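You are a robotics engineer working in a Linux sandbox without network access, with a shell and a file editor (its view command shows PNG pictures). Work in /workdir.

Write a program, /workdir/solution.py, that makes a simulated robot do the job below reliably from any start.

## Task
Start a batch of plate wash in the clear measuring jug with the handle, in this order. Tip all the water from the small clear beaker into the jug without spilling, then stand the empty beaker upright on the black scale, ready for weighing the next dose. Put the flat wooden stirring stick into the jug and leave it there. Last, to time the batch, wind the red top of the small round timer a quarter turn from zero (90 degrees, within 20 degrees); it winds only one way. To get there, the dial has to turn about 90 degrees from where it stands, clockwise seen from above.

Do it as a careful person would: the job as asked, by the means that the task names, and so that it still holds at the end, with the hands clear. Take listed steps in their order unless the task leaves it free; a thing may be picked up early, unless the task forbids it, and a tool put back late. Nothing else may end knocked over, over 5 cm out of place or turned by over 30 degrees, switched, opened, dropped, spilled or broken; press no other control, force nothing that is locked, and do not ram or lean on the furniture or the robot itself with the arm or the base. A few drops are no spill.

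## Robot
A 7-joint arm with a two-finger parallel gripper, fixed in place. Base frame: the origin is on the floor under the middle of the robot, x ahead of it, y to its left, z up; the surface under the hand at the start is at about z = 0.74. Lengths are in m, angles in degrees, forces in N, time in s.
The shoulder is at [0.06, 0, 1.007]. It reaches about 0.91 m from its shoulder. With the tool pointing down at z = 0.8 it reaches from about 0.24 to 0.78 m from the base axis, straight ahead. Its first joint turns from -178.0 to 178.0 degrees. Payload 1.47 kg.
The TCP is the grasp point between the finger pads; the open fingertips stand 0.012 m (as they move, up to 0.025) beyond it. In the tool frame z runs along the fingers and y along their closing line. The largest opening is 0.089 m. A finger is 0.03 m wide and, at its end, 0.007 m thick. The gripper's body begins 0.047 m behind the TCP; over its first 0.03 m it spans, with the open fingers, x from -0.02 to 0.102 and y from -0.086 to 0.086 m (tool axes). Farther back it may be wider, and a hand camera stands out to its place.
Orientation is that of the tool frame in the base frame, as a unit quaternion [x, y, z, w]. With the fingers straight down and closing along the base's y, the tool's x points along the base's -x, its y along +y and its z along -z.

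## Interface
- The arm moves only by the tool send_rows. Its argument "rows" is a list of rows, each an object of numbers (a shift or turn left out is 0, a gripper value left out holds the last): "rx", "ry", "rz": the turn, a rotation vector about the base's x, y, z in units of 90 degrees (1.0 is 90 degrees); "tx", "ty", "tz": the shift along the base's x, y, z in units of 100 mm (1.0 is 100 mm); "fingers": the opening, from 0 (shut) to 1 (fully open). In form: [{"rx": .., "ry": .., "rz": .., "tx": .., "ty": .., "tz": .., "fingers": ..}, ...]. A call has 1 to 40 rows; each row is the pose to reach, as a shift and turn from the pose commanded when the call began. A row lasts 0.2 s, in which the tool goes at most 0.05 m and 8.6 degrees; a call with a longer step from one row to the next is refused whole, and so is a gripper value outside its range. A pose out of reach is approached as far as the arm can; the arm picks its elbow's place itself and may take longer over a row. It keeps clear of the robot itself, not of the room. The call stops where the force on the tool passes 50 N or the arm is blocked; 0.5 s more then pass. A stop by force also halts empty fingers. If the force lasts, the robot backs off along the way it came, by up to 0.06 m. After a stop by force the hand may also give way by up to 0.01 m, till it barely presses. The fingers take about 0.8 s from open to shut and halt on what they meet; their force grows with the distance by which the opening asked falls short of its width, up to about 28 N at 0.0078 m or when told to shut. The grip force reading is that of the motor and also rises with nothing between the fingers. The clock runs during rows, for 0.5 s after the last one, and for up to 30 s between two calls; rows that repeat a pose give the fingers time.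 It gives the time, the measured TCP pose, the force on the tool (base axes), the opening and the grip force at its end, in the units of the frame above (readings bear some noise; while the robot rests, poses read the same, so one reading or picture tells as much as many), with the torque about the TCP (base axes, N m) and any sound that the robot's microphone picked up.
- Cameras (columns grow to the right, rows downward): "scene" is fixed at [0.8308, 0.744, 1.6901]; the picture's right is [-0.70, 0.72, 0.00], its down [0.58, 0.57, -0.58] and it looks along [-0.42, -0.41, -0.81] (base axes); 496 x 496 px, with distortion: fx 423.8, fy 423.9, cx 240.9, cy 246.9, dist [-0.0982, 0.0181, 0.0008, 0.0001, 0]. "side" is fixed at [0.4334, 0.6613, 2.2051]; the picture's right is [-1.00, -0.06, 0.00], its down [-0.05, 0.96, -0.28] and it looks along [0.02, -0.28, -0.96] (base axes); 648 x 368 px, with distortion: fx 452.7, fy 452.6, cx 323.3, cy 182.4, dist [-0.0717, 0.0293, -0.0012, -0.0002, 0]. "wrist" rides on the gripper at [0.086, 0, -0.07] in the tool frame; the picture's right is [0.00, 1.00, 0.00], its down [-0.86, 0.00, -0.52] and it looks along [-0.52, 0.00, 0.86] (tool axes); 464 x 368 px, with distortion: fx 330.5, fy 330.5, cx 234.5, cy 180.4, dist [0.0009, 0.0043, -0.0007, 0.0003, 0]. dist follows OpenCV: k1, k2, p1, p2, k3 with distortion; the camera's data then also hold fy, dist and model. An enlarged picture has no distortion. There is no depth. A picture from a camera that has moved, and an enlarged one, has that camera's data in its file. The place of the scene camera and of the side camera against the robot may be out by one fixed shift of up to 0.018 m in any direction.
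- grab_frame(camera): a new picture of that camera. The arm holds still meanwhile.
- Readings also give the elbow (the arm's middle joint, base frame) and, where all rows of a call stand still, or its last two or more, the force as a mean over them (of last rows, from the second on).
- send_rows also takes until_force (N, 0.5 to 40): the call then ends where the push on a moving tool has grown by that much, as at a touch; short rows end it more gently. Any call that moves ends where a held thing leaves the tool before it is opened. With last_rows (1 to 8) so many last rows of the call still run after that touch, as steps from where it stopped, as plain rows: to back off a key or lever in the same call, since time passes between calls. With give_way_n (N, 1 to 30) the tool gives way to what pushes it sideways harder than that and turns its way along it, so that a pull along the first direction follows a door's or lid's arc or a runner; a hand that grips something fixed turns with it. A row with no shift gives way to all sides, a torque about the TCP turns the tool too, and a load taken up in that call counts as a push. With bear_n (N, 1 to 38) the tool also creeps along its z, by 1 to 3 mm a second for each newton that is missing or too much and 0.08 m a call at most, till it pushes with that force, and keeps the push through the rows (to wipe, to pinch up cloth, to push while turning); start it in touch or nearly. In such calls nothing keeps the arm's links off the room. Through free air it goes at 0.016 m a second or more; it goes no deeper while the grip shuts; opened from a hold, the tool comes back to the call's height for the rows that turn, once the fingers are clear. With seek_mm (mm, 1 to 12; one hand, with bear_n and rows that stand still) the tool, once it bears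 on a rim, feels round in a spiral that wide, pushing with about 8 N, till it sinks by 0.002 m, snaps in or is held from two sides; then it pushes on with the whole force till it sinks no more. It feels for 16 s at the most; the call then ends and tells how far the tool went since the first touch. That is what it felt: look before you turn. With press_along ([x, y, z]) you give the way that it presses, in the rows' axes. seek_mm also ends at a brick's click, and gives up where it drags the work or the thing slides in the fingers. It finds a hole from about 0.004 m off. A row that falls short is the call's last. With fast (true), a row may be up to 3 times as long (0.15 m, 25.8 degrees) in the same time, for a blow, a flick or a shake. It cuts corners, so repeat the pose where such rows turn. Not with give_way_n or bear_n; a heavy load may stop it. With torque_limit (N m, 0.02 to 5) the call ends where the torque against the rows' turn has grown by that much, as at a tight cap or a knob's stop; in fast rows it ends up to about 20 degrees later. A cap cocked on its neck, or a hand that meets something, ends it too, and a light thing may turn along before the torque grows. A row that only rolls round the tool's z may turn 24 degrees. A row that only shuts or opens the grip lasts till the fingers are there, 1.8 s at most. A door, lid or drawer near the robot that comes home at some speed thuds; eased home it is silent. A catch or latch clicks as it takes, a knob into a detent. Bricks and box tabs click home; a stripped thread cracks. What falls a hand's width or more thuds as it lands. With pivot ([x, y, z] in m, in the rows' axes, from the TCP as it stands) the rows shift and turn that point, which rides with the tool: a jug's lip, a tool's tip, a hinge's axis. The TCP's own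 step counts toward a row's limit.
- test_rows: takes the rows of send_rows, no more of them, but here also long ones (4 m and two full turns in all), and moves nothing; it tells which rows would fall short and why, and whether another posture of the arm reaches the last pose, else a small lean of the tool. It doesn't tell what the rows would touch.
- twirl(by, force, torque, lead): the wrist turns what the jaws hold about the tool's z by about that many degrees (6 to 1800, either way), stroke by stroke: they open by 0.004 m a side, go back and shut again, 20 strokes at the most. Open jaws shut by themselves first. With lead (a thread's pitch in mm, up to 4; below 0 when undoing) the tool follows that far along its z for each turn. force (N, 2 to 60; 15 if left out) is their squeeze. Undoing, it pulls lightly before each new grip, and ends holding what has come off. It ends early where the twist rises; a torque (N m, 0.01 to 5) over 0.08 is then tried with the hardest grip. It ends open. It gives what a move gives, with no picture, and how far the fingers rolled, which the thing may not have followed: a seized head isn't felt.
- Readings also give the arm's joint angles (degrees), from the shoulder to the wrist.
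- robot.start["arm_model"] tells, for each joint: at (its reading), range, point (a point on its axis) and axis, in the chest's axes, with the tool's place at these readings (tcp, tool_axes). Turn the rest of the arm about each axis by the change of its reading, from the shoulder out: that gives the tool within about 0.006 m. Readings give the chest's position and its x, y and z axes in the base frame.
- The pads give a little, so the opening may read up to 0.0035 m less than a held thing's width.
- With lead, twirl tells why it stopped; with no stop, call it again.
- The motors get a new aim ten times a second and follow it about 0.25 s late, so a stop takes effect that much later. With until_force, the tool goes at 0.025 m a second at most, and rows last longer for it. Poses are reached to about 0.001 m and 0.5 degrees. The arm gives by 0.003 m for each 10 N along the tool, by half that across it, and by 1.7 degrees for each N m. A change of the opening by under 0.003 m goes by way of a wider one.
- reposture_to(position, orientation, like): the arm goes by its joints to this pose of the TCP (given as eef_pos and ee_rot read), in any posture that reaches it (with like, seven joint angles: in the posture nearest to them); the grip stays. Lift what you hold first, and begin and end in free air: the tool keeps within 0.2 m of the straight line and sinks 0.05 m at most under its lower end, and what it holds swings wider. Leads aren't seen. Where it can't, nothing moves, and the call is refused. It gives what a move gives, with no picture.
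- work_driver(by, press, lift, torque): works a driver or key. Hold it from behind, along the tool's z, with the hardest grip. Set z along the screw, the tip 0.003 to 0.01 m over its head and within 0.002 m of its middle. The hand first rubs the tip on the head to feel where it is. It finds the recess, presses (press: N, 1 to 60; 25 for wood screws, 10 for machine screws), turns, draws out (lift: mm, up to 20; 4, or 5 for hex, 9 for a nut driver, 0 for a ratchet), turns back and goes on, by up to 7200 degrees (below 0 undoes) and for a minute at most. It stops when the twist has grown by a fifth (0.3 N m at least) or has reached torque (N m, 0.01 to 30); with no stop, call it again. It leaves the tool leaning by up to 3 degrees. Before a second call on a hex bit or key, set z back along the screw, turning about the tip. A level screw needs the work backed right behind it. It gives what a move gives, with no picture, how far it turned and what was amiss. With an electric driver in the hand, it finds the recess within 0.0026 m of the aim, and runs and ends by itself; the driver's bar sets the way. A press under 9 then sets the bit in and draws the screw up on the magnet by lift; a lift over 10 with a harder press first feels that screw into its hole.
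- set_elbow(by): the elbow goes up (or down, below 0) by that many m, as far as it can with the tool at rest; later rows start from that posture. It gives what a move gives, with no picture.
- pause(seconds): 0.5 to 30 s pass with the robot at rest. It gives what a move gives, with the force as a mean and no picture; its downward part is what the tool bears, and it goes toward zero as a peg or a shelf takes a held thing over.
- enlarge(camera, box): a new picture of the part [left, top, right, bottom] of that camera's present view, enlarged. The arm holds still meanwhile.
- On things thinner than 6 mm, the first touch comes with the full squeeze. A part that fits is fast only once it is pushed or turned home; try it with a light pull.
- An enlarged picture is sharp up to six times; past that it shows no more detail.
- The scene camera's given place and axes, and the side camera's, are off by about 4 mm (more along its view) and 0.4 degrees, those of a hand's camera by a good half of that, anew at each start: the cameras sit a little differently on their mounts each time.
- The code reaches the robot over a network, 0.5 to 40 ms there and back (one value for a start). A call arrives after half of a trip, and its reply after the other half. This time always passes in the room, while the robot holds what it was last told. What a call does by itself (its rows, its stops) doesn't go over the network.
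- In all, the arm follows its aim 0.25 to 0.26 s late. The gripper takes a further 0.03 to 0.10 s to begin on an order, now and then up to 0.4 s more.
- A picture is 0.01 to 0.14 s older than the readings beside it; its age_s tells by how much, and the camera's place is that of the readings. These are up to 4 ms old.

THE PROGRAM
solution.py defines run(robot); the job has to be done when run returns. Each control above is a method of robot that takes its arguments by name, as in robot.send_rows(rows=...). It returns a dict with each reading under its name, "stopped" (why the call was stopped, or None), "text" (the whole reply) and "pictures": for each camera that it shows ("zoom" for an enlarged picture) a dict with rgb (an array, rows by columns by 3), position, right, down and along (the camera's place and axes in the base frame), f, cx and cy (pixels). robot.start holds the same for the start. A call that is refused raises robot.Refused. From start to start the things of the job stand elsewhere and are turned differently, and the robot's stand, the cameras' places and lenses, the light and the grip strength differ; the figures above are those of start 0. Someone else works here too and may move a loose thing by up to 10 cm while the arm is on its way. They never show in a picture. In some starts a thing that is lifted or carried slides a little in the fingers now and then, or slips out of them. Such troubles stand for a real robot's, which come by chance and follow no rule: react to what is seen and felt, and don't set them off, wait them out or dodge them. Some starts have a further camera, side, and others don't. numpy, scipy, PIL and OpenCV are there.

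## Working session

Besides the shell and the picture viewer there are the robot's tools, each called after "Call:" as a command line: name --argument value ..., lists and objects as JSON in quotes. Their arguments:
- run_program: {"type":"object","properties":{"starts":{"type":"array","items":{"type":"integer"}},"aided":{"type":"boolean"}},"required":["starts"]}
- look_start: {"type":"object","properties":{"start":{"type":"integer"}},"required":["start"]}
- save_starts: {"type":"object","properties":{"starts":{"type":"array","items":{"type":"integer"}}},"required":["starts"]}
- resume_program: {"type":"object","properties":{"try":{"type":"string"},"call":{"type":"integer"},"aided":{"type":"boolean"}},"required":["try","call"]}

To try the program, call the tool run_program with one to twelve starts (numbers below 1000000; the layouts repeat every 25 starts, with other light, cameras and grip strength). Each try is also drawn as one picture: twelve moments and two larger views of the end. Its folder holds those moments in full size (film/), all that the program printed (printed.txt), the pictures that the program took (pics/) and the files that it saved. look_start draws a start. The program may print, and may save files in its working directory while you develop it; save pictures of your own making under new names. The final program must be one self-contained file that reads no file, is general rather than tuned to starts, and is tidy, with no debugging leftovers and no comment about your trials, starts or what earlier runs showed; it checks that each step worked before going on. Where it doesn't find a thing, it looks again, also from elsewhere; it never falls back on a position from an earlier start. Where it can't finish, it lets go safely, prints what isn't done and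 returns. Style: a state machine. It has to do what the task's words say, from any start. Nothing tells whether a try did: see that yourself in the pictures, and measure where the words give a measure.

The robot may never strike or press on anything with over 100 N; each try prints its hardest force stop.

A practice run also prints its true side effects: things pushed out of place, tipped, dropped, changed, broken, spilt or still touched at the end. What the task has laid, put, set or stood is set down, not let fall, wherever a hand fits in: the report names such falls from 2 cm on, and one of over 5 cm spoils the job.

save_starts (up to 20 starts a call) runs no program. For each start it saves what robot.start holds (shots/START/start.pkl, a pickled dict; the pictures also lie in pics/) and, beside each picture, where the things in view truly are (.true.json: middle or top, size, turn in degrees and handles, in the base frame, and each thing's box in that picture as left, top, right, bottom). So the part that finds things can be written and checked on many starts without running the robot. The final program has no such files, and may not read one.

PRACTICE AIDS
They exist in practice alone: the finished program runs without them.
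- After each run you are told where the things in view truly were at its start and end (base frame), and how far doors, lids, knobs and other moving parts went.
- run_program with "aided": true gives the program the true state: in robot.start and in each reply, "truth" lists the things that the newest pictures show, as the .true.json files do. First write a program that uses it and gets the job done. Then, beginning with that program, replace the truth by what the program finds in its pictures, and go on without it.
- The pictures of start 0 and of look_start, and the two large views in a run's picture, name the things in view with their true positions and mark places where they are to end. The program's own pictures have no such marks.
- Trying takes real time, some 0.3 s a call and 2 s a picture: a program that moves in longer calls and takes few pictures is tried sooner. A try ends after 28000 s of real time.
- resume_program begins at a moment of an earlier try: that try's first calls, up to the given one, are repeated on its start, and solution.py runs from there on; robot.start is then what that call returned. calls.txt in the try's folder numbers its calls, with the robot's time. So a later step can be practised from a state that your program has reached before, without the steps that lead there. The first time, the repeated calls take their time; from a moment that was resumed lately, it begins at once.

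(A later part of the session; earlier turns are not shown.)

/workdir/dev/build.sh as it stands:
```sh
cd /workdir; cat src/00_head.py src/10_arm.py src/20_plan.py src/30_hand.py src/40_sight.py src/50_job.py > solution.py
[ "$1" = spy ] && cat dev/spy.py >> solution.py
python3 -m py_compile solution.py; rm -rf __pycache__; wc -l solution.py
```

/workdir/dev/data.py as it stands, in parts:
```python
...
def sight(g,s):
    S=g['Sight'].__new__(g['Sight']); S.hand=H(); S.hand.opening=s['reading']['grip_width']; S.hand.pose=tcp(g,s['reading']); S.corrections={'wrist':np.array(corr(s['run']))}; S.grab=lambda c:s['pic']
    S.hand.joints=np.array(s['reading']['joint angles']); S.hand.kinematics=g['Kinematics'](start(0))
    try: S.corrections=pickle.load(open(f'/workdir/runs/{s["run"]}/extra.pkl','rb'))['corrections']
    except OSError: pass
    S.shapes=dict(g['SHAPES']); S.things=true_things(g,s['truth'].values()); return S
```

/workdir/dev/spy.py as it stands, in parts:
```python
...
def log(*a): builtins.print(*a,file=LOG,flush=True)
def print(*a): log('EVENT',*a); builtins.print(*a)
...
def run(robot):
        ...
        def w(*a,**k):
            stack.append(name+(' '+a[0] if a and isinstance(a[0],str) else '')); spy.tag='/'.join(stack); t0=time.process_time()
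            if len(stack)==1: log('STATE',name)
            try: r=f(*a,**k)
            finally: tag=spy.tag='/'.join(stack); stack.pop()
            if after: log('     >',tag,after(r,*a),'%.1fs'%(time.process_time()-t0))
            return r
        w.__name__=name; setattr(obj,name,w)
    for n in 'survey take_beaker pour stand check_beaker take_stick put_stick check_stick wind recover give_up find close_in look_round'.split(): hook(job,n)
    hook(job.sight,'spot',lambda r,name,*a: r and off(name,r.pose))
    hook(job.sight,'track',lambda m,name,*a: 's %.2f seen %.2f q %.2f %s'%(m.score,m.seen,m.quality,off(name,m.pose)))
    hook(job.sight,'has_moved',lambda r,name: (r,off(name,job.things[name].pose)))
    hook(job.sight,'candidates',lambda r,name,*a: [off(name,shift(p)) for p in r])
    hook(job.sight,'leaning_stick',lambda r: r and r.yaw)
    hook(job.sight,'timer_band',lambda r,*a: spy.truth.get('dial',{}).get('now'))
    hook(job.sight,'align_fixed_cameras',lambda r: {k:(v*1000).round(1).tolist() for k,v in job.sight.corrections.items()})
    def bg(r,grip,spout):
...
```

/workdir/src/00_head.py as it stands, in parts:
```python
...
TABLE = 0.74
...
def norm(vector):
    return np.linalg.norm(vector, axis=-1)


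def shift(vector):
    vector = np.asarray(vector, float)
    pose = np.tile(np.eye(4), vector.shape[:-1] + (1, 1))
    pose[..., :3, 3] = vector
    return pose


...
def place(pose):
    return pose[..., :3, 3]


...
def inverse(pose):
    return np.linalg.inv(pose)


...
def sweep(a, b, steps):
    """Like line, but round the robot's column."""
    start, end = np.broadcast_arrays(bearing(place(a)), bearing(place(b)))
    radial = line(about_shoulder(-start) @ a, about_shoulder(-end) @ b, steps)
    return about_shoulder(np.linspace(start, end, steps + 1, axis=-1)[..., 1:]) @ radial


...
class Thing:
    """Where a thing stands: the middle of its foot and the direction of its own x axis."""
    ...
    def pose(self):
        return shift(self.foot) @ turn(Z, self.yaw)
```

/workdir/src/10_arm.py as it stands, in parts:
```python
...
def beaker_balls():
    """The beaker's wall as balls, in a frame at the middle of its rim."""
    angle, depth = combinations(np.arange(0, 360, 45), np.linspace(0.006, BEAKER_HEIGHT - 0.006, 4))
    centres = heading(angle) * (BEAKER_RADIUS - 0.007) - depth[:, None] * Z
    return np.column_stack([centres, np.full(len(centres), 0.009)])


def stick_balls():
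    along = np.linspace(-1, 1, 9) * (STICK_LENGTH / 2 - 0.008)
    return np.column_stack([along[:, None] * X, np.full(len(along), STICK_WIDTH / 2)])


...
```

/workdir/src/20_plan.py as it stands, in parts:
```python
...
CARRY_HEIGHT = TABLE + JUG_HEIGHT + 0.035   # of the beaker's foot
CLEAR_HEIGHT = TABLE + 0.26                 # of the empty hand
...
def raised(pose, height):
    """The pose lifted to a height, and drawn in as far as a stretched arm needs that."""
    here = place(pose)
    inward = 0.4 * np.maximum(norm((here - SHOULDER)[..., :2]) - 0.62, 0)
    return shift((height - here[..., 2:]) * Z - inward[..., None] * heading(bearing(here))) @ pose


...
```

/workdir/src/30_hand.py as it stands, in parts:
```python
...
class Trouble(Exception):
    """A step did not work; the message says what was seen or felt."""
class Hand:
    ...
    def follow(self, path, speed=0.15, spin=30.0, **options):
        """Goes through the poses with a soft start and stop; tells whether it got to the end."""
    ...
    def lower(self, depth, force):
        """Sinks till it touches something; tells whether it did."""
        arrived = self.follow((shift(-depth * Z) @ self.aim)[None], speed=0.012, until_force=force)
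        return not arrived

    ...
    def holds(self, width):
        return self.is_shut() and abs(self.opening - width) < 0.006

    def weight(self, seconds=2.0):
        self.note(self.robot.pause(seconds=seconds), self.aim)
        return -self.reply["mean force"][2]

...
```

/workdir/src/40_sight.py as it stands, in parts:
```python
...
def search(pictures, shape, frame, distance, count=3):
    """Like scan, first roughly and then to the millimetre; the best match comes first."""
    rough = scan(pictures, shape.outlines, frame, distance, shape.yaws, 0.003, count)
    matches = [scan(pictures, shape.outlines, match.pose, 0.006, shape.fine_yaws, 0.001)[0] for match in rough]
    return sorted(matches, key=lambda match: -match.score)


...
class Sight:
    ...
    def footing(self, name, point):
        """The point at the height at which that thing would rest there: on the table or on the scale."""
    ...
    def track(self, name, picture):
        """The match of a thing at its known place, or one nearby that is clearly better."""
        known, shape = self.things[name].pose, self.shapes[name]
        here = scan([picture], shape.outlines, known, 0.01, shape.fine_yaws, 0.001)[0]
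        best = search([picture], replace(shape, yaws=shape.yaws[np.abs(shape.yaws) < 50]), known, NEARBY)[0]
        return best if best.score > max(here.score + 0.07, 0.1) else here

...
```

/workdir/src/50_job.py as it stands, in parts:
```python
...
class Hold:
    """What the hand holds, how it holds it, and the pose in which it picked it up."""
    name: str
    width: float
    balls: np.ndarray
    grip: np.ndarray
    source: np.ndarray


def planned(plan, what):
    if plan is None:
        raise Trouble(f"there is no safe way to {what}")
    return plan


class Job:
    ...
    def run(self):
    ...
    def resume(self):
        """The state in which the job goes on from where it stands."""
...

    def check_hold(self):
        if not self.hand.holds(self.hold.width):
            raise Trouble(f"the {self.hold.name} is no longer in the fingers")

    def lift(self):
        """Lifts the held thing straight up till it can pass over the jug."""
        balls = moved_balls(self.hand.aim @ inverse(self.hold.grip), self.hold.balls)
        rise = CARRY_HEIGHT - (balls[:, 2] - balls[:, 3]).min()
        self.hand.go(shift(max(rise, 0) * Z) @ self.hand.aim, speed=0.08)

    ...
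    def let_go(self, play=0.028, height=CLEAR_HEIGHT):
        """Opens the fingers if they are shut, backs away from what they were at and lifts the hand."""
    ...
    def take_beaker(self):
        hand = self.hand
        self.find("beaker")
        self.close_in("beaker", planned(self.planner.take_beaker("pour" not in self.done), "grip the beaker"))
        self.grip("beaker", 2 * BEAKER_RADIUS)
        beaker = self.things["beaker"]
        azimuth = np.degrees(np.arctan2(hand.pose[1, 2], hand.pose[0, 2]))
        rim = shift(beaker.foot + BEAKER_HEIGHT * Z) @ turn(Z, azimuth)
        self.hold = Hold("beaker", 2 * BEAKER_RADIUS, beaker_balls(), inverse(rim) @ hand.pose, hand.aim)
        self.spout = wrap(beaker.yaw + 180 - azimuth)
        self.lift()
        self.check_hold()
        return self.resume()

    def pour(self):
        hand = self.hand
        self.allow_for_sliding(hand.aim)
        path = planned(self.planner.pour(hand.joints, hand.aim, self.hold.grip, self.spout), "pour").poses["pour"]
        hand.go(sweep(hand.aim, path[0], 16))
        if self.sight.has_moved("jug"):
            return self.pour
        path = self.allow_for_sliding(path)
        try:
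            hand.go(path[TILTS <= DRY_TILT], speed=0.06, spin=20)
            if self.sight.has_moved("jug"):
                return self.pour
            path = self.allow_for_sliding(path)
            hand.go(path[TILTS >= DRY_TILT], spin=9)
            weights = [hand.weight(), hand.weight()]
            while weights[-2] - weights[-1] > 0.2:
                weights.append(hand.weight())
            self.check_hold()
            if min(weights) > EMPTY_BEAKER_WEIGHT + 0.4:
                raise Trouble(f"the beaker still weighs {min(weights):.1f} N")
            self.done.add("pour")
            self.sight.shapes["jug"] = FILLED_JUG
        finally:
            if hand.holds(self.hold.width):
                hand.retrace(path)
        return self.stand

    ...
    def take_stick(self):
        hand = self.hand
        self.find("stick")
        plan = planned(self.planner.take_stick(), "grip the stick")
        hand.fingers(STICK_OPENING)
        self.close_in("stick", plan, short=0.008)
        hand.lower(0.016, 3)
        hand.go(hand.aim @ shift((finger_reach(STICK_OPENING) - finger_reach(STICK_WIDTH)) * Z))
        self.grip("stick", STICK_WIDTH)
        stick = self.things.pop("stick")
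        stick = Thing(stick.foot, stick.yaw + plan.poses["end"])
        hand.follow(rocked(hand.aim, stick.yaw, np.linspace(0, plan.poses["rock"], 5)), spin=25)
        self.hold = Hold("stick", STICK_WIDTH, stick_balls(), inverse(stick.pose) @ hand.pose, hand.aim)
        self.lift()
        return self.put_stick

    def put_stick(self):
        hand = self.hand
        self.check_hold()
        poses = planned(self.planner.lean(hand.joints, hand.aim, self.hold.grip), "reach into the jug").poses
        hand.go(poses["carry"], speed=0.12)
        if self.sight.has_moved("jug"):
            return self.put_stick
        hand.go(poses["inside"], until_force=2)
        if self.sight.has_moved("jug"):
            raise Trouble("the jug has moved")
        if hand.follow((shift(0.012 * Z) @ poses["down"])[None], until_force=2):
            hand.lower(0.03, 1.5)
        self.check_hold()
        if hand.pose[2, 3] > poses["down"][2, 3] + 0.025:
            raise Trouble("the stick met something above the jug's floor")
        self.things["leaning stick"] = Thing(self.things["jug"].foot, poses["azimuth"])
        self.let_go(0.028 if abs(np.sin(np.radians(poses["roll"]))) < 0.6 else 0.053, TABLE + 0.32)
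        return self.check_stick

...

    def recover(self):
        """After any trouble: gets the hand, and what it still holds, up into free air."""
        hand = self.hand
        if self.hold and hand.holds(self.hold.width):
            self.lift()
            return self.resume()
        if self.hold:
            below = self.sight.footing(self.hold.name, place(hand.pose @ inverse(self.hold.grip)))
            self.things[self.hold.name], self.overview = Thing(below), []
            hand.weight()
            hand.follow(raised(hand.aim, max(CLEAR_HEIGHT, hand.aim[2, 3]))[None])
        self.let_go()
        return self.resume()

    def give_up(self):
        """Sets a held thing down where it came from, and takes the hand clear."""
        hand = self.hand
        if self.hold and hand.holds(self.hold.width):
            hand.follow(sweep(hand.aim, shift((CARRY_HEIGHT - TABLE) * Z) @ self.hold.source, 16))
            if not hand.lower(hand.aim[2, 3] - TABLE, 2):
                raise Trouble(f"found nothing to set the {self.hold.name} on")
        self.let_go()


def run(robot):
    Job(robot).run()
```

View /workdir/dev/m.png

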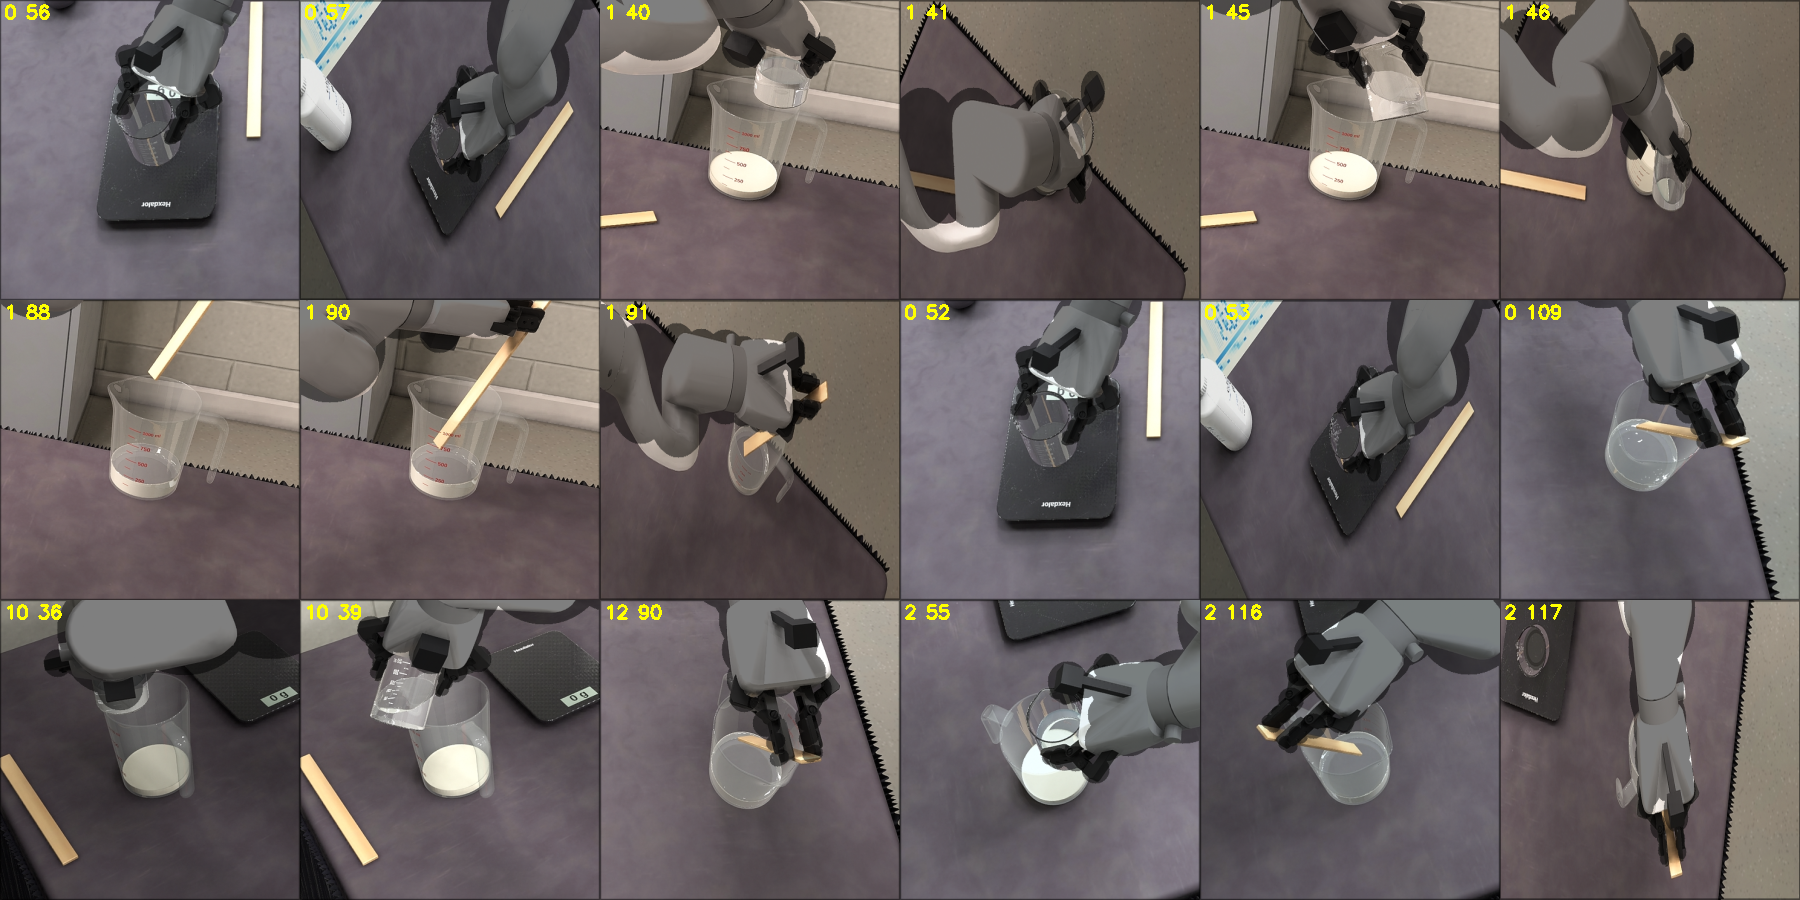

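```bash
cd /workdir && python3 - <<'EOF'
def sub(f, a, b, n=1):
    s=open(f).read()
    assert s.count(a)>=1, (f,a)
    open(f,'w').write(s.replace(a,b) if n==0 else s.replace(a,b,n))
def between(f,a,b,new):
    s=open(f).read(); i=s.index(a); j=s.index(b,i); open(f,'w').write(s[:i]+new+s[j:])
v='src/40_sight.py'
sub(v,"max(here.score + 0.07, 0.1)","max(here.score + 0.07, 0.07)")
j='src/50_job.py'
between(j,'''    """What the hand holds''',"\n\ndef planned",'''    """What the hand holds, where that stood, and the tool's pose in its frame."""
    name: str
    width: float
    balls: np.ndarray
    source: np.ndarray
    grip: np.ndarray
    troubles: int = 0
''')
sub(j,"beaker_balls(), inverse(rim) @ hand.pose, hand.aim)","beaker_balls(), rim, inverse(rim) @ hand.pose)")
sub(j,"stick_balls(), inverse(stick.pose) @ hand.pose, hand.aim)","stick_balls(), stick.pose, inverse(stick.pose) @ hand.pose)")
sub(j,'''        stick = self.things.pop("stick")
        stick = Thing(stick.foot, stick.yaw + plan.poses["end"])
''','''        stick = Thing(self.things["stick"].foot, self.things["stick"].yaw + plan.poses["end"])
''')
sub(j,'''        if hand.follow((shift(0.012 * Z) @ poses["down"])[None], until_force=2):
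            hand.lower(0.03, 1.5)
        self.check_hold()
        if hand.pose[2, 3] > poses["down"][2, 3] + 0.025:
            raise Trouble("the stick met something above the jug's floor")
''','''        touched = not hand.follow((shift(0.012 * Z) @ poses["down"])[None], until_force=2) or hand.lower(0.035, 1.5)
        self.check_hold()
        if not touched or hand.pose[2, 3] > poses["down"][2, 3] + 0.025:
            raise Trouble("the stick did not touch down where the jug's floor should be")
''')
sub(j,'''    def check_hold(self):
        if not self.hand.holds(self.hold.width):''','''    def is_holding(self):
        return self.hold is not None and self.hand.holds(self.hold.width)

    def check_hold(self):
        if not self.is_holding():''')
sub(j,"            if hand.holds(self.hold.width):\n","            if self.is_holding():\n")
between(j,"    def recover(self):","\n\ndef run(robot)",'''    def recover(self):
        """After any trouble: gets the hand, and what it still holds, up into free air."""
        hand = self.hand
        if self.is_holding():
            self.lift()
            self.hold.troubles += 1
            return self.put_back if self.hold.troubles > 1 else self.resume()
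        if self.hold:
            below = self.sight.footing(self.hold.name, place(hand.pose @ inverse(self.hold.grip)))
            self.things[self.hold.name], self.overview = Thing(below), []
            hand.weight()
            hand.follow(raised(hand.aim, max(CLEAR_HEIGHT, hand.aim[2, 3]))[None])
        self.let_go()
        return self.resume()

    def put_back(self):
        """Sets the held thing down where it came from, so that it can be gripped anew."""
        hand, down = self.hand, self.hold.source @ self.hold.grip
        hand.follow(sweep(hand.aim, shift((CARRY_HEIGHT - TABLE) * Z) @ down, 16))
        if not hand.lower(hand.aim[2, 3] - TABLE, 2):
            raise Trouble(f"there is nothing to set the {self.hold.name} on")
        self.let_go()
        return self.resume()

    def give_up(self):
        if self.is_holding():
            self.put_back()
        else:
            self.let_go()
''')
sub('dev/spy.py',"recover give_up","recover put_back give_up")
EOF
sh dev/build.sh spy
```

```text
1521 solution.py
```

Call:
run_program --starts '[8,11,13,14,15,16,17,18,19,20]' --aided true

```text
start 8: the program ran to its end; ended at 300 s after 141 calls; force stops 0; side effects: none; picture: runs/018_start8/film.png
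truly, at the start (base frame, m): lab beaker middle [0.585, 0.045, 0.787], turned -120.0 degrees; measuring jug middle [0.914, 0.202, 0.812], turned 152.0 degrees; bench scale pan top [0.768, -0.109, 0.758], turned -90.0 degrees; stirring stick middle [0.41, 0.31, 0.742], turned -46.0 degrees; dial middle [0.649, -0.33, 0.788], turned to 0.0 degrees (shut 0.0, open 355.0)
truly, at the end (base frame, m): lab beaker middle [0.767, -0.108, 0.805], turned -50.0 degrees; measuring jug middle [0.914, 0.202, 0.812], turned 152.0 degrees; bench scale pan top [0.768, -0.109, 0.758], turned -90.0 degrees; stirring stick middle [0.919, 0.22, 0.849], turned -67.0 degrees; dial middle [0.652, -0.332, 0.788], turned to 89.0 degrees (shut 0.0, open 355.0); timer middle [0.652, -0.332, 0.757], turned -14.0 degrees; bench scale tare button middle [0.664, -0.164, 0.759], slid to -0.0 (shut 0.0, open 0.002); plate cleaner cap middle [0.97, -0.359, 0.971], turned -75.0 degrees; bench scale middle [0.75, -0.109, 0.749], turned -90.0 degrees; plate cleaner flip lid middle [0.999, -0.351, 0.994], turned to 125.0 degrees (shut 0.0, open 140.0); plate cleaner bottle middle [0.97, -0.359, 0.858], turned -75.0 degrees; large printing plate middle [0.856, -0.575, 0.74], turned -90.0 degrees
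truly, parts that move: dial turns from 0 (shut) to 355 (open) degrees: 0 at the start, 0 to 89.8 on the way, 89 at the end; bench scale tare button slides from 0 (shut) to 2 (open) mm: -0 at the start, -0 to -0 on the way, -0 at the end; plate cleaner flip lid turns from 0 (shut) to 140 (open) degrees: 125 at the start, 125 to 125 on the way, 125 at the end
MOVED 33 lab beaker [0.584, 0.045, 0.788] [0.587, 0.027, 0.787] -120.0 -102.0 0
take_beaker: a move ended early (stopped in row 9: the held thing left the tool; the commanded pose is now the measured one)
The job is done.

start 11: the program ran to its end; ended at 257 s after 114 calls; force stops 0; side effects: none; picture: runs/018_start11/film.png
truly, at the start (base frame, m): lab beaker middle [0.384, 0.107, 0.787], turned 165.0 degrees; measuring jug middle [0.637, 0.412, 0.812], turned 12.0 degrees; bench scale pan top [0.628, 0.0, 0.758], turned -90.0 degrees; stirring stick middle [0.395, 0.334, 0.742], turned -69.0 degrees; dial middle [0.406, -0.063, 0.788], turned to 0.0 degrees (shut 0.0, open 355.0)
truly, at the end (base frame, m): lab beaker middle [0.628, 0.001, 0.805], turned -132.0 degrees; measuring jug middle [0.637, 0.412, 0.812], turned 12.0 degrees; bench scale pan top [0.628, 0.0, 0.758], turned -90.0 degrees; stirring stick middle [0.631, 0.435, 0.849], turned -105.0 degrees; dial middle [0.408, -0.062, 0.788], turned to 90.7 degrees (shut 0.0, open 355.0); timer middle [0.408, -0.062, 0.757], turned 135.0 degrees; bench scale tare button middle [0.524, -0.055, 0.759], slid to -0.0 (shut 0.0, open 0.002); bench scale middle [0.61, 0.0, 0.749], turned -90.0 degrees
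truly, parts that move: dial turns from 0 (shut) to 355 (open) degrees: 0 at the start, 0 to 91.9 on the way, 90.7 at the end; plate cleaner flip lid turns from 0 (shut) to 140 (open) degrees: 125 at the start, 125 to 125 on the way, 125 at the end; bench scale tare button slides from 0 (shut) to 2 (open) mm: -0 at the start, -0 to -0 on the way, -0 at the end
The job is done.

start 13: the program ran to its end; ended at 263 s after 122 calls; force stops 0; side effects: none; picture: runs/018_start13/film.png
truly, at the start (base frame, m): lab beaker middle [0.412, 0.022, 0.787], turned 48.0 degrees; measuring jug middle [0.501, 0.408, 0.812], turned 124.0 degrees; bench scale pan top [0.737, 0.0, 0.758], turned -90.0 degrees; stirring stick middle [0.415, 0.113, 0.742], turned 173.0 degrees; dial middle [0.601, -0.31, 0.788], turned to 0.0 degrees (shut 0.0, open 355.0)
truly, at the end (base frame, m): lab beaker middle [0.739, 0.0, 0.805], turned 152.0 degrees; measuring jug middle [0.501, 0.408, 0.812], turned 124.0 degrees; bench scale pan top [0.737, 0.0, 0.758], turned -90.0 degrees; stirring stick middle [0.536, 0.396, 0.848], turned 179.0 degrees; dial middle [0.603, -0.311, 0.788], turned to 89.5 degrees (shut 0.0, open 355.0); timer middle [0.603, -0.311, 0.757], turned -33.0 degrees; plate cleaner cap middle [0.939, -0.25, 0.971], turned -75.0 degrees; bench scale tare button middle [0.633, -0.055, 0.759], slid to -0.0 (shut 0.0, open 0.002); plate cleaner flip lid middle [0.968, -0.242, 0.994], turned to 125.0 degrees (shut 0.0, open 140.0); plate cleaner bottle middle [0.939, -0.25, 0.858], turned -75.0 degrees; bench scale middle [0.719, 0.0, 0.749], turned -90.0 degrees; large printing plate middle [0.856, -0.525, 0.74], turned -90.0 degrees
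truly, parts that move: dial turns from 0 (shut) to 355 (open) degrees: 0 at the start, 0 to 90.2 on the way, 89.5 at the end; plate cleaner flip lid turns from 0 (shut) to 140 (open) degrees: 125 at the start, 125 to 125 on the way, 125 at the end; bench scale tare button slides from 0 (shut) to 2 (open) mm: -0 at the start, -0 to -0 on the way, -0 at the end
The job is done.

start 14: the program ran to its end; ended at 257 s after 115 calls; force stops 0; side effects: none; picture: runs/018_start14/film.png
truly, at the start (base frame, m): lab beaker middle [0.555, -0.122, 0.787], turned -126.0 degrees; measuring jug middle [0.749, 0.125, 0.812], turned -10.0 degrees; bench scale pan top [0.785, -0.05, 0.758], turned -90.0 degrees; stirring stick middle [0.523, 0.409, 0.742], turned 153.0 degrees; dial middle [0.432, -0.157, 0.788], turned to 0.0 degrees (shut 0.0, open 355.0)
truly, at the end (base frame, m): lab beaker middle [0.786, -0.049, 0.805], turned -148.0 degrees; measuring jug middle [0.749, 0.125, 0.812], turned -10.0 degrees; bench scale pan top [0.785, -0.05, 0.758], turned -90.0 degrees; stirring stick middle [0.759, 0.116, 0.849], turned 152.0 degrees; dial middle [0.433, -0.158, 0.788], turned to 90.4 degrees (shut 0.0, open 355.0); timer middle [0.433, -0.158, 0.757], turned -16.0 degrees; bench scale tare button middle [0.681, -0.105, 0.759], slid to -0.0 (shut 0.0, open 0.002); bench scale middle [0.767, -0.05, 0.749], turned -90.0 degrees
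truly, parts that move: dial turns from 0 (shut) to 355 (open) degrees: 0 at the start, 0 to 91.4 on the way, 90.4 at the end; bench scale tare button slides from 0 (shut) to 2 (open) mm: -0 at the start, -0 to -0 on the way, -0 at the end; plate cleaner flip lid turns from 0 (shut) to 140 (open) degrees: 125 at the start, 125 to 125 on the way, 125 at the end
The job is done.

start 15: the program ran to its end; ended at 264 s after 120 calls; force stops 0; side effects: none; picture: runs/018_start15/film.png
truly, at the start (base frame, m): lab beaker middle [0.44, 0.145, 0.787], turned 105.0 degrees; measuring jug middle [0.744, 0.327, 0.812], turned -111.0 degrees; bench scale pan top [0.818, 0.041, 0.758], turned -90.0 degrees; stirring stick middle [0.465, 0.26, 0.742], turned 21.0 degrees; dial middle [0.539, -0.179, 0.788], turned to 0.0 degrees (shut 0.0, open 355.0)
truly, at the end (base frame, m): lab beaker middle [0.819, 0.037, 0.805], turned 138.0 degrees; measuring jug middle [0.744, 0.327, 0.812], turned -111.0 degrees; bench scale pan top [0.818, 0.041, 0.758], turned -90.0 degrees; stirring stick middle [0.773, 0.354, 0.849], turned 25.0 degrees; dial middle [0.542, -0.18, 0.788], turned to 88.0 degrees (shut 0.0, open 355.0); timer middle [0.542, -0.18, 0.757], turned 180.0 degrees; bench scale tare button middle [0.714, -0.014, 0.759], slid to -0.0 (shut 0.0, open 0.002); bench scale middle [0.8, 0.041, 0.749], turned -90.0 degrees
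truly, parts that move: dial turns from 0 (shut) to 355 (open) degrees: 0 at the start, 0 to 88.9 on the way, 88 at the end; bench scale tare button slides from 0 (shut) to 2 (open) mm: -0 at the start, -0 to -0 on the way, -0 at the end; plate cleaner flip lid turns from 0 (shut) to 140 (open) degrees: 125 at the start, 125 to 125 on the way, 125 at the end
The job is done.

start 16: the program ran to its end; ended at 260 s after 119 calls; force stops 0; side effects: none; picture: runs/018_start16/film.png
truly, at the start (base frame, m): lab beaker middle [0.382, 0.075, 0.787], turned -126.0 degrees; measuring jug middle [0.642, 0.271, 0.812], turned 83.0 degrees; bench scale pan top [0.613, 0.05, 0.758], turned -90.0 degrees; stirring stick middle [0.372, 0.306, 0.742], turned 63.0 degrees; dial middle [0.399, -0.085, 0.788], turned to 0.0 degrees (shut 0.0, open 355.0)
truly, at the end (base frame, m): lab beaker middle [0.614, 0.047, 0.805], turned 122.0 degrees; measuring jug middle [0.642, 0.271, 0.812], turned 83.0 degrees; bench scale pan top [0.613, 0.05, 0.758], turned -90.0 degrees; stirring stick middle [0.651, 0.281, 0.849], turned 66.0 degrees; dial middle [0.4, -0.085, 0.788], turned to 90.6 degrees (shut 0.0, open 355.0); timer middle [0.4, -0.085, 0.757], turned -125.0 degrees; bench scale tare button middle [0.509, -0.005, 0.759], slid to -0.0 (shut 0.0, open 0.002); bench scale middle [0.595, 0.05, 0.749], turned -90.0 degrees; plate cleaner cap middle [0.815, -0.2, 0.971], turned -75.0 degrees
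truly, parts that move: dial turns from 0 (shut) to 355 (open) degrees: 0 at the start, 0 to 91.5 on the way, 90.6 at the end; plate cleaner flip lid turns from 0 (shut) to 140 (open) degrees: 125 at the start, 125 to 125 on the way, 125 at the end; bench scale tare button slides from 0 (shut) to 2 (open) mm: -0 at the start, -0 to -0 on the way, -0 at the end
The job is done.

start 17: the program ran to its end; ended at 304 s after 143 calls; force stops 0; side effects: none; picture: runs/018_start17/film.png
truly, at the start (base frame, m): lab beaker middle [0.58, 0.3, 0.787], turned 59.0 degrees; measuring jug middle [0.496, 0.696, 0.812], turned 172.0 degrees; bench scale pan top [0.746, 0.463, 0.758], turned -45.0 degrees; stirring stick middle [0.236, 0.393, 0.742], turned 116.0 degrees; dial middle [0.827, 0.287, 0.788], turned to 0.0 degrees (shut 0.0, open 355.0)
truly, at the end (base frame, m): lab beaker middle [0.746, 0.463, 0.805], turned 139.0 degrees; measuring jug middle [0.495, 0.697, 0.812], turned 172.0 degrees; bench scale pan top [0.746, 0.463, 0.758], turned -45.0 degrees; stirring stick middle [0.501, 0.722, 0.857], turned 129.0 degrees; dial middle [0.829, 0.287, 0.788], turned to 89.0 degrees (shut 0.0, open 355.0); bench scale tare button middle [0.711, 0.351, 0.759], slid to -0.0 (shut 0.0, open 0.002); timer middle [0.829, 0.287, 0.757], turned 29.0 degrees; bench scale middle [0.733, 0.45, 0.749], turned -45.0 degrees; plate cleaner cap middle [1.066, 0.429, 0.971], turned -30.0 degrees; plate cleaner flip lid middle [1.081, 0.455, 0.994], turned to 125.0 degrees (shut 0.0, open 140.0); plate cleaner bottle middle [1.066, 0.429, 0.858], turned -30.0 degrees
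truly, parts that move: dial turns from 0 (shut) to 355 (open) degrees: 0 at the start, 0 to 90.4 on the way, 89 at the end; bench scale tare button slides from 0 (shut) to 2 (open) mm: -0 at the start, -0 to -0 on the way, -0 at the end; plate cleaner flip lid turns from 0 (shut) to 140 (open) degrees: 125 at the start, 125 to 125 on the way, 125 at the end
MOVED 85 stirring stick [0.236, 0.395, 0.929] [0.246, 0.436, 0.742] 116.0 120.0 180
put_stick: a move ended early (stopped in row 9: the held thing left the tool; the commanded pose is now the measured one)
The job is done.

start 18: the program ran to its end; ended at 252 s after 114 calls; force stops 0; side effects: none; picture: runs/018_start18/film.png
truly, at the start (base frame, m): lab beaker middle [0.435, 0.281, 0.787], turned -152.0 degrees; measuring jug middle [0.682, 0.341, 0.812], turned 13.0 degrees; bench scale pan top [0.618, 0.0, 0.758], turned -90.0 degrees; stirring stick middle [0.34, 0.27, 0.742], turned -90.0 degrees; dial middle [0.481, -0.199, 0.788], turned to 0.0 degrees (shut 0.0, open 355.0)
truly, at the end (base frame, m): lab beaker middle [0.62, 0.002, 0.805], turned -141.0 degrees; measuring jug middle [0.682, 0.341, 0.812], turned 13.0 degrees; bench scale pan top [0.618, 0.0, 0.758], turned -90.0 degrees; stirring stick middle [0.678, 0.363, 0.848], turned -110.0 degrees; dial middle [0.483, -0.2, 0.788], turned to 88.8 degrees (shut 0.0, open 355.0); timer middle [0.483, -0.2, 0.757], turned 91.0 degrees; bench scale tare button middle [0.514, -0.055, 0.759], slid to -0.0 (shut 0.0, open 0.002); bench scale middle [0.6, 0.0, 0.749], turned -90.0 degrees; plate cleaner cap middle [0.82, -0.25, 0.971], turned -75.0 degrees; plate cleaner flip lid middle [0.849, -0.242, 0.994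], turned to 125.0 degrees (shut 0.0, open 140.0); plate cleaner bottle middle [0.82, -0.25, 0.858], turned -75.0 degrees
truly, parts that move: dial turns from 0 (shut) to 355 (open) degrees: 0 at the start, 0 to 90.2 on the way, 88.8 at the end; plate cleaner flip lid turns from 0 (shut) to 140 (open) degrees: 125 at the start, 125 to 125 on the way, 125 at the end; bench scale tare button slides from 0 (shut) to 2 (open) mm: -0 at the start, -0 to -0 on the way, -0 at the end
The job is done.

start 19: the program ran to its end; ended at 261 s after 116 calls; force stops 0; side effects: none; picture: runs/018_start19/film.png
truly, at the start (base frame, m): lab beaker middle [0.392, 0.079, 0.787], turned 12.0 degrees; measuring jug middle [0.916, 0.26, 0.812], turned 72.0 degrees; bench scale pan top [0.827, 0.0, 0.758], turned -90.0 degrees; stirring stick middle [0.543, 0.499, 0.742], turned -10.0 degrees; dial middle [0.507, -0.254, 0.788], turned to 0.0 degrees (shut 0.0, open 355.0)
truly, at the end (base frame, m): lab beaker middle [0.827, -0.001, 0.805], turned 117.0 degrees; measuring jug middle [0.916, 0.26, 0.812], turned 72.0 degrees; bench scale pan top [0.827, 0.0, 0.758], turned -90.0 degrees; stirring stick middle [0.905, 0.272, 0.848], turned -73.0 degrees; dial middle [0.509, -0.255, 0.788], turned to 88.4 degrees (shut 0.0, open 355.0); timer middle [0.509, -0.255, 0.757], turned 173.0 degrees; bench scale tare button middle [0.723, -0.055, 0.759], slid to -0.0 (shut 0.0, open 0.002)
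truly, parts that move: dial turns from 0 (shut) to 355 (open) degrees: 0 at the start, 0 to 89.1 on the way, 88.4 at the end; bench scale tare button slides from 0 (shut) to 2 (open) mm: -0 at the start, -0 to -0 on the way, -0 at the end; plate cleaner flip lid turns from 0 (shut) to 140 (open) degrees: 125 at the start, 125 to 125 on the way, 125 at the end
The job is done.

start 20: the program ran to its end; ended at 253 s after 116 calls; force stops 0; side effects: none; picture: runs/018_start20/film.png
truly, at the start (base frame, m): lab beaker middle [0.587, 0.161, 0.787], turned -71.0 degrees; measuring jug middle [0.401, 0.619, 0.812], turned -13.0 degrees; bench scale pan top [0.678, 0.408, 0.758], turned -45.0 degrees; stirring stick middle [0.359, 0.453, 0.742], turned 132.0 degrees; dial middle [0.364, 0.165, 0.788], turned to 0.0 degrees (shut 0.0, open 355.0)
truly, at the end (base frame, m): lab beaker middle [0.679, 0.41, 0.805], turned -107.0 degrees; measuring jug middle [0.401, 0.619, 0.812], turned -13.0 degrees; bench scale pan top [0.678, 0.408, 0.758], turned -45.0 degrees; stirring stick middle [0.414, 0.622, 0.848], turned 178.0 degrees; dial middle [0.364, 0.166, 0.788], turned to 90.5 degrees (shut 0.0, open 355.0); timer middle [0.364, 0.166, 0.757], turned 11.0 degrees; bench scale tare button middle [0.643, 0.296, 0.759], slid to -0.0 (shut 0.0, open 0.002)
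truly, parts that move: dial turns from 0 (shut) to 355 (open) degrees: 0 at the start, 0 to 91.4 on the way, 90.5 at the end; bench scale tare button slides from 0 (shut) to 2 (open) mm: -0 at the start, -0 to -0 on the way, -0 at the end; plate cleaner flip lid turns from 0 (shut) to 140 (open) degrees: 125 at the start, 125 to 125 on the way, 125 at the end
The job is done.
```

View /workdir/runs/018_start17/film.png

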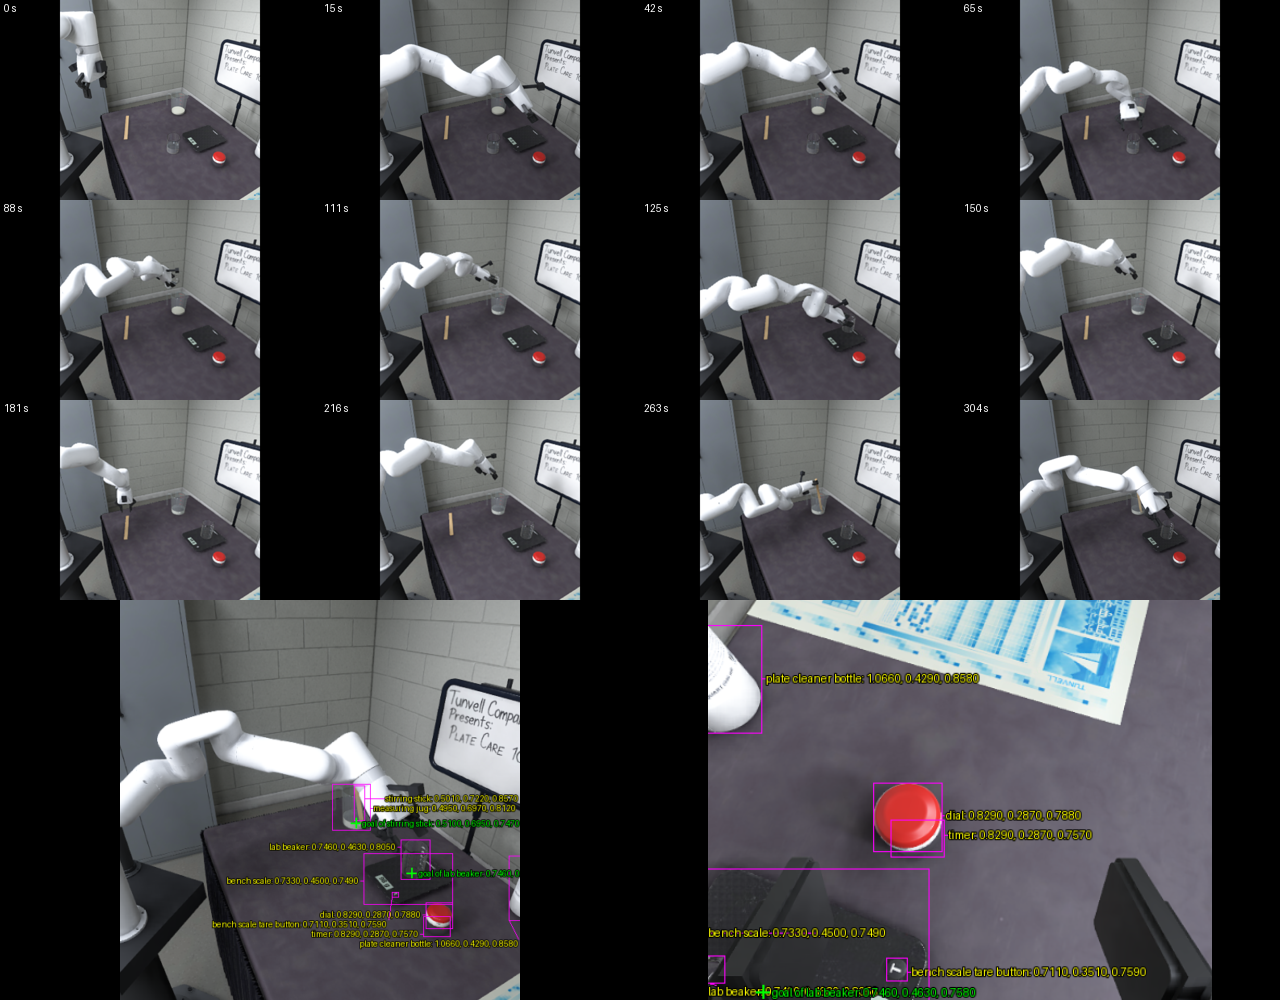

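```bash
cd /workdir && cat > dev/margins.py <<'EOF'
import sys,re,glob,collections,numpy as np
R=collections.defaultdict(list)
for f in sorted(f for p in sys.argv[1:] for f in glob.glob(f'runs/{p}*/log.txt')):
    run=f.split('/')[1][1:].replace('_start','/'); L=open(f).read().split('\n'); cnt=collections.Counter(); state=''
    for i,l in enumerate(L):
        if l.startswith('STATE'): state=l.split()[1]; cnt=collections.Counter()
        m=re.match(r' +> (.*)/track \w+ s (\S+) seen (\S+) q (\S+) \[(.*)\] (\S+)',l)
        if m:
            k=m[1]; cnt[k]+=1
            if 'close_in' in k: k+=' %d'%cnt[k]
            R[k+' q'].append((float(m[4]),run)); R[k+' -err'].append((-np.linalg.norm(eval(m[5])[:2]),run))
            if 'stick 3' in k: R[k+' seen'].append((float(m[3]),run))
        m=re.match(r' +> (.*)/spot (\w+) (.*)',l)
        if m:
            if m[3].startswith('None'): R['missed '+m[1]].append((0,run))
            else:
                q=re.search(r'q (\S+)',L[i-1]); R[m[1]+' q'].append((float(q[1]),run))
                e=re.match(r'\[(.*)\]',m[3])
                if e: R[m[1]+' -err'].append((-np.linalg.norm(eval(e[1])[:2]),run))
        m=re.match(r' +> (.*) cost (\S+)',l)
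        if m: R['-cost '+m[1]].append((-float(m[2]),run))
        m=re.search(r'beaker_grip change .* err \[(.*)\] tilt (\d+)/(\d+)',l)
        if m: R['grip -err'].append((-np.linalg.norm(np.fromstring(m[1],sep=' ')),run)); R['grip -tilt'].append((-abs(int(m[2])-int(m[3])),run))
        m=re.match(r' +\d+ pause \S+ \[.*?\] \[(.*?)\]',l)
        if m and state=='pour': R['-weight'].append((eval(m[1])[2],run))
        m=re.search(r'likeerr (\d+)',l)
        if m: R['-likeerr'].append((-int(m[1]),run))
        if 'REFUSED' in l: R['refused'].append((0,run))
for k,v in sorted(R.items()):
    v.sort(); print('%-44s n%3d med %6.2f  worst'%(k,len(v),np.median([a for a,b in v])),' '.join('%.2f(%s)'%a for a in v[:3]))
EOF
python3 dev/margins.py 017 018
```

```text
-cost pour/pour                              n 18 med  -0.76  worst -1.62(18/8) -1.59(17/8) -1.19(18/19)
-cost put_stick/lean                         n 18 med  -0.64  worst -2.12(18/19) -1.65(18/8) -1.26(18/17)
-cost stand/stand                            n 24 med  -0.06  worst -0.19(17/8) -0.15(18/8) -0.09(17/2)
-cost take_beaker/take_beaker                n 20 med  -0.95  worst -1.94(17/8) -1.94(18/8) -1.94(18/8)
-cost take_stick/take_stick                  n 19 med  -0.71  worst -3.21(17/10) -3.03(17/0) -2.58(18/19)
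-cost wind/wind                              n 17 med   0.00  worst -2.14(18/17) -0.43(17/10) -0.35(18/20)
-likeerr                                     n387 med  -1.00  worst -30.00(18/13) -18.00(17/3) -18.00(18/14)
-weight                                      n 36 med  -0.92  worst -1.14(18/15) -1.14(18/17) -1.09(18/19)
check_beaker/find beaker -err                n 17 med  -2.00  worst -3.61(17/9) -3.16(18/11) -2.83(17/0)
check_beaker/find beaker q                   n 17 med   0.55  worst 0.44(17/10) 0.48(18/17) 0.50(18/16)
check_beaker/find scale -err                 n 17 med  -1.00  worst -3.00(17/0) -2.24(17/4) -2.24(17/9)
check_beaker/find scale q                    n 17 med   0.68  worst 0.64(17/12) 0.64(17/4) 0.65(17/3)
check_stick/find jug -err                    n 36 med  -1.00  worst -3.61(17/9) -2.83(17/0) -2.83(18/17)
check_stick/find jug q                       n 36 med   0.61  worst 0.44(17/2) 0.50(18/20) 0.54(17/4)
grip -err                                    n116 med  -3.00  worst -8.31(18/15) -7.87(18/18) -7.35(18/18)
grip -tilt                                   n116 med  -2.00  worst -6.00(18/14) -4.00(17/8) -3.00(17/0)
missed take_beaker/find beaker               n  3 med   0.00  worst 0.00(18/13) 0.00(18/13) 0.00(18/16)
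missed take_stick/find stick                 n  2 med   0.00  worst 0.00(18/15) 0.00(18/15)
pour/has_moved jug -err                      n 38 med  -2.24  worst -6.00(18/17) -6.00(18/17) -4.12(17/3)
pour/has_moved jug q                         n 38 med   0.44  worst 0.21(18/20) 0.34(17/2) 0.37(17/10)
put_stick/has_moved jug -err                 n 36 med  -2.00  worst -7.00(18/17) -7.00(18/17) -4.00(17/12)
put_stick/has_moved jug q                    n 36 med   0.49  worst 0.17(17/2) 0.25(17/2) 0.33(17/2)
stand/has_moved scale -err                   n 47 med  -1.41  worst -22.09(17/8) -22.09(17/8) -22.09(17/8)
stand/has_moved scale q                      n 47 med   0.65  worst 0.28(17/0) 0.29(17/0) 0.34(17/0)
survey/find jug -err                         n 18 med  -1.41  worst -5.00(18/17) -3.16(17/0) -3.00(18/15)
survey/find jug q                            n 18 med   0.68  worst 0.60(18/20) 0.64(18/19) 0.66(17/4)
survey/find scale -err                       n 18 med  -1.41  worst -2.24(17/2) -2.24(17/9) -2.00(17/3)
survey/find scale q                          n 18 med   0.67  worst 0.63(17/3) 0.63(17/4) 0.64(17/10)
survey/find timer -err                       n 18 med  -1.41  worst -2.24(17/12) -2.24(17/9) -2.24(18/11)
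survey/find timer q                          n 18 med   0.83  worst 0.80(17/0) 0.80(18/14) 0.81(17/3)
take_beaker/close_in beaker 1 -err           n 20 med  -1.41  worst -2.83(18/14) -2.24(17/2) -2.24(17/2)
take_beaker/close_in beaker 1 q              n 20 med   0.62  worst 0.57(17/3) 0.59(17/2) 0.59(18/20)
take_beaker/close_in beaker 2 -err           n 20 med  -1.41  worst -2.24(17/12) -2.24(17/8) -2.24(18/15)
take_beaker/close_in beaker 2 q              n 20 med   0.67  worst 0.59(18/19) 0.60(18/16) 0.61(17/9)
take_beaker/close_in beaker 3 -err           n 20 med  -2.24  worst -4.24(18/16) -4.12(17/10) -3.61(17/2)
take_beaker/close_in beaker 3 q              n 20 med   0.63  worst 0.51(18/11) 0.55(18/16) 0.56(18/18)
take_beaker/find beaker -err                 n 20 med  -2.00  worst -3.16(17/9) -3.00(17/2) -2.83(17/3)
take_beaker/find beaker q                    n 20 med   0.62  worst 0.53(17/9) 0.54(17/4) 0.58(17/2)
take_stick/close_in stick 1 -err             n 19 med  -1.00  worst -2.24(17/0) -2.24(17/9) -2.24(18/17)
take_stick/close_in stick 1 q                n 19 med   0.92  worst 0.83(17/12) 0.85(18/15) 0.85(18/16)
take_stick/close_in stick 2 -err             n 19 med  -1.00  worst -1.41(17/0) -1.41(17/9) -1.41(18/11)
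take_stick/close_in stick 2 q                n 19 med   0.96  worst 0.90(17/2) 0.91(17/3) 0.91(17/9)
take_stick/close_in stick 3 -err             n 19 med  -1.00  worst -2.00(17/0) -2.00(18/13) -1.41(17/10)
take_stick/close_in stick 3 q                n 19 med   0.94  worst 0.88(17/0) 0.92(17/3) 0.92(18/8)
take_stick/close_in stick 3 seen             n 19 med   0.49  worst 0.46(17/0) 0.46(17/0) 0.46(18/8)
take_stick/find stick -err                   n 20 med  -1.00  worst -2.83(18/17) -2.83(18/17) -2.24(17/3)
take_stick/find stick q                      n 20 med   0.91  worst 0.86(17/0) 0.87(17/4) 0.88(17/12)
wind/close_in timer 1 -err                   n 17 med  -1.00  worst -2.00(18/13) -1.41(17/9) -1.00(17/0)
wind/close_in timer 1 q                      n 17 med   0.84  worst 0.70(18/14) 0.77(18/20) 0.78(18/15)
wind/close_in timer 2 -err                   n 17 med   0.00  worst -2.24(18/11) -1.00(17/10) -1.00(17/9)
wind/close_in timer 2 q                      n 17 med   0.62  worst 0.59(18/18) 0.60(17/10) 0.60(17/4)
wind/close_in timer 3 -err                   n 17 med  -7.62  worst -9.00(17/10) -8.49(17/0) -8.25(17/4)
wind/close_in timer 3 q                      n 17 med   0.51  worst 0.47(18/14) 0.48(17/0) 0.48(18/15)
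wind/find timer -err                         n 17 med  -1.41  worst -2.24(17/9) -2.00(17/2) -2.00(17/4)
wind/find timer q                            n 17 med   0.83  worst 0.80(17/0) 0.80(18/14) 0.82(17/9)
```

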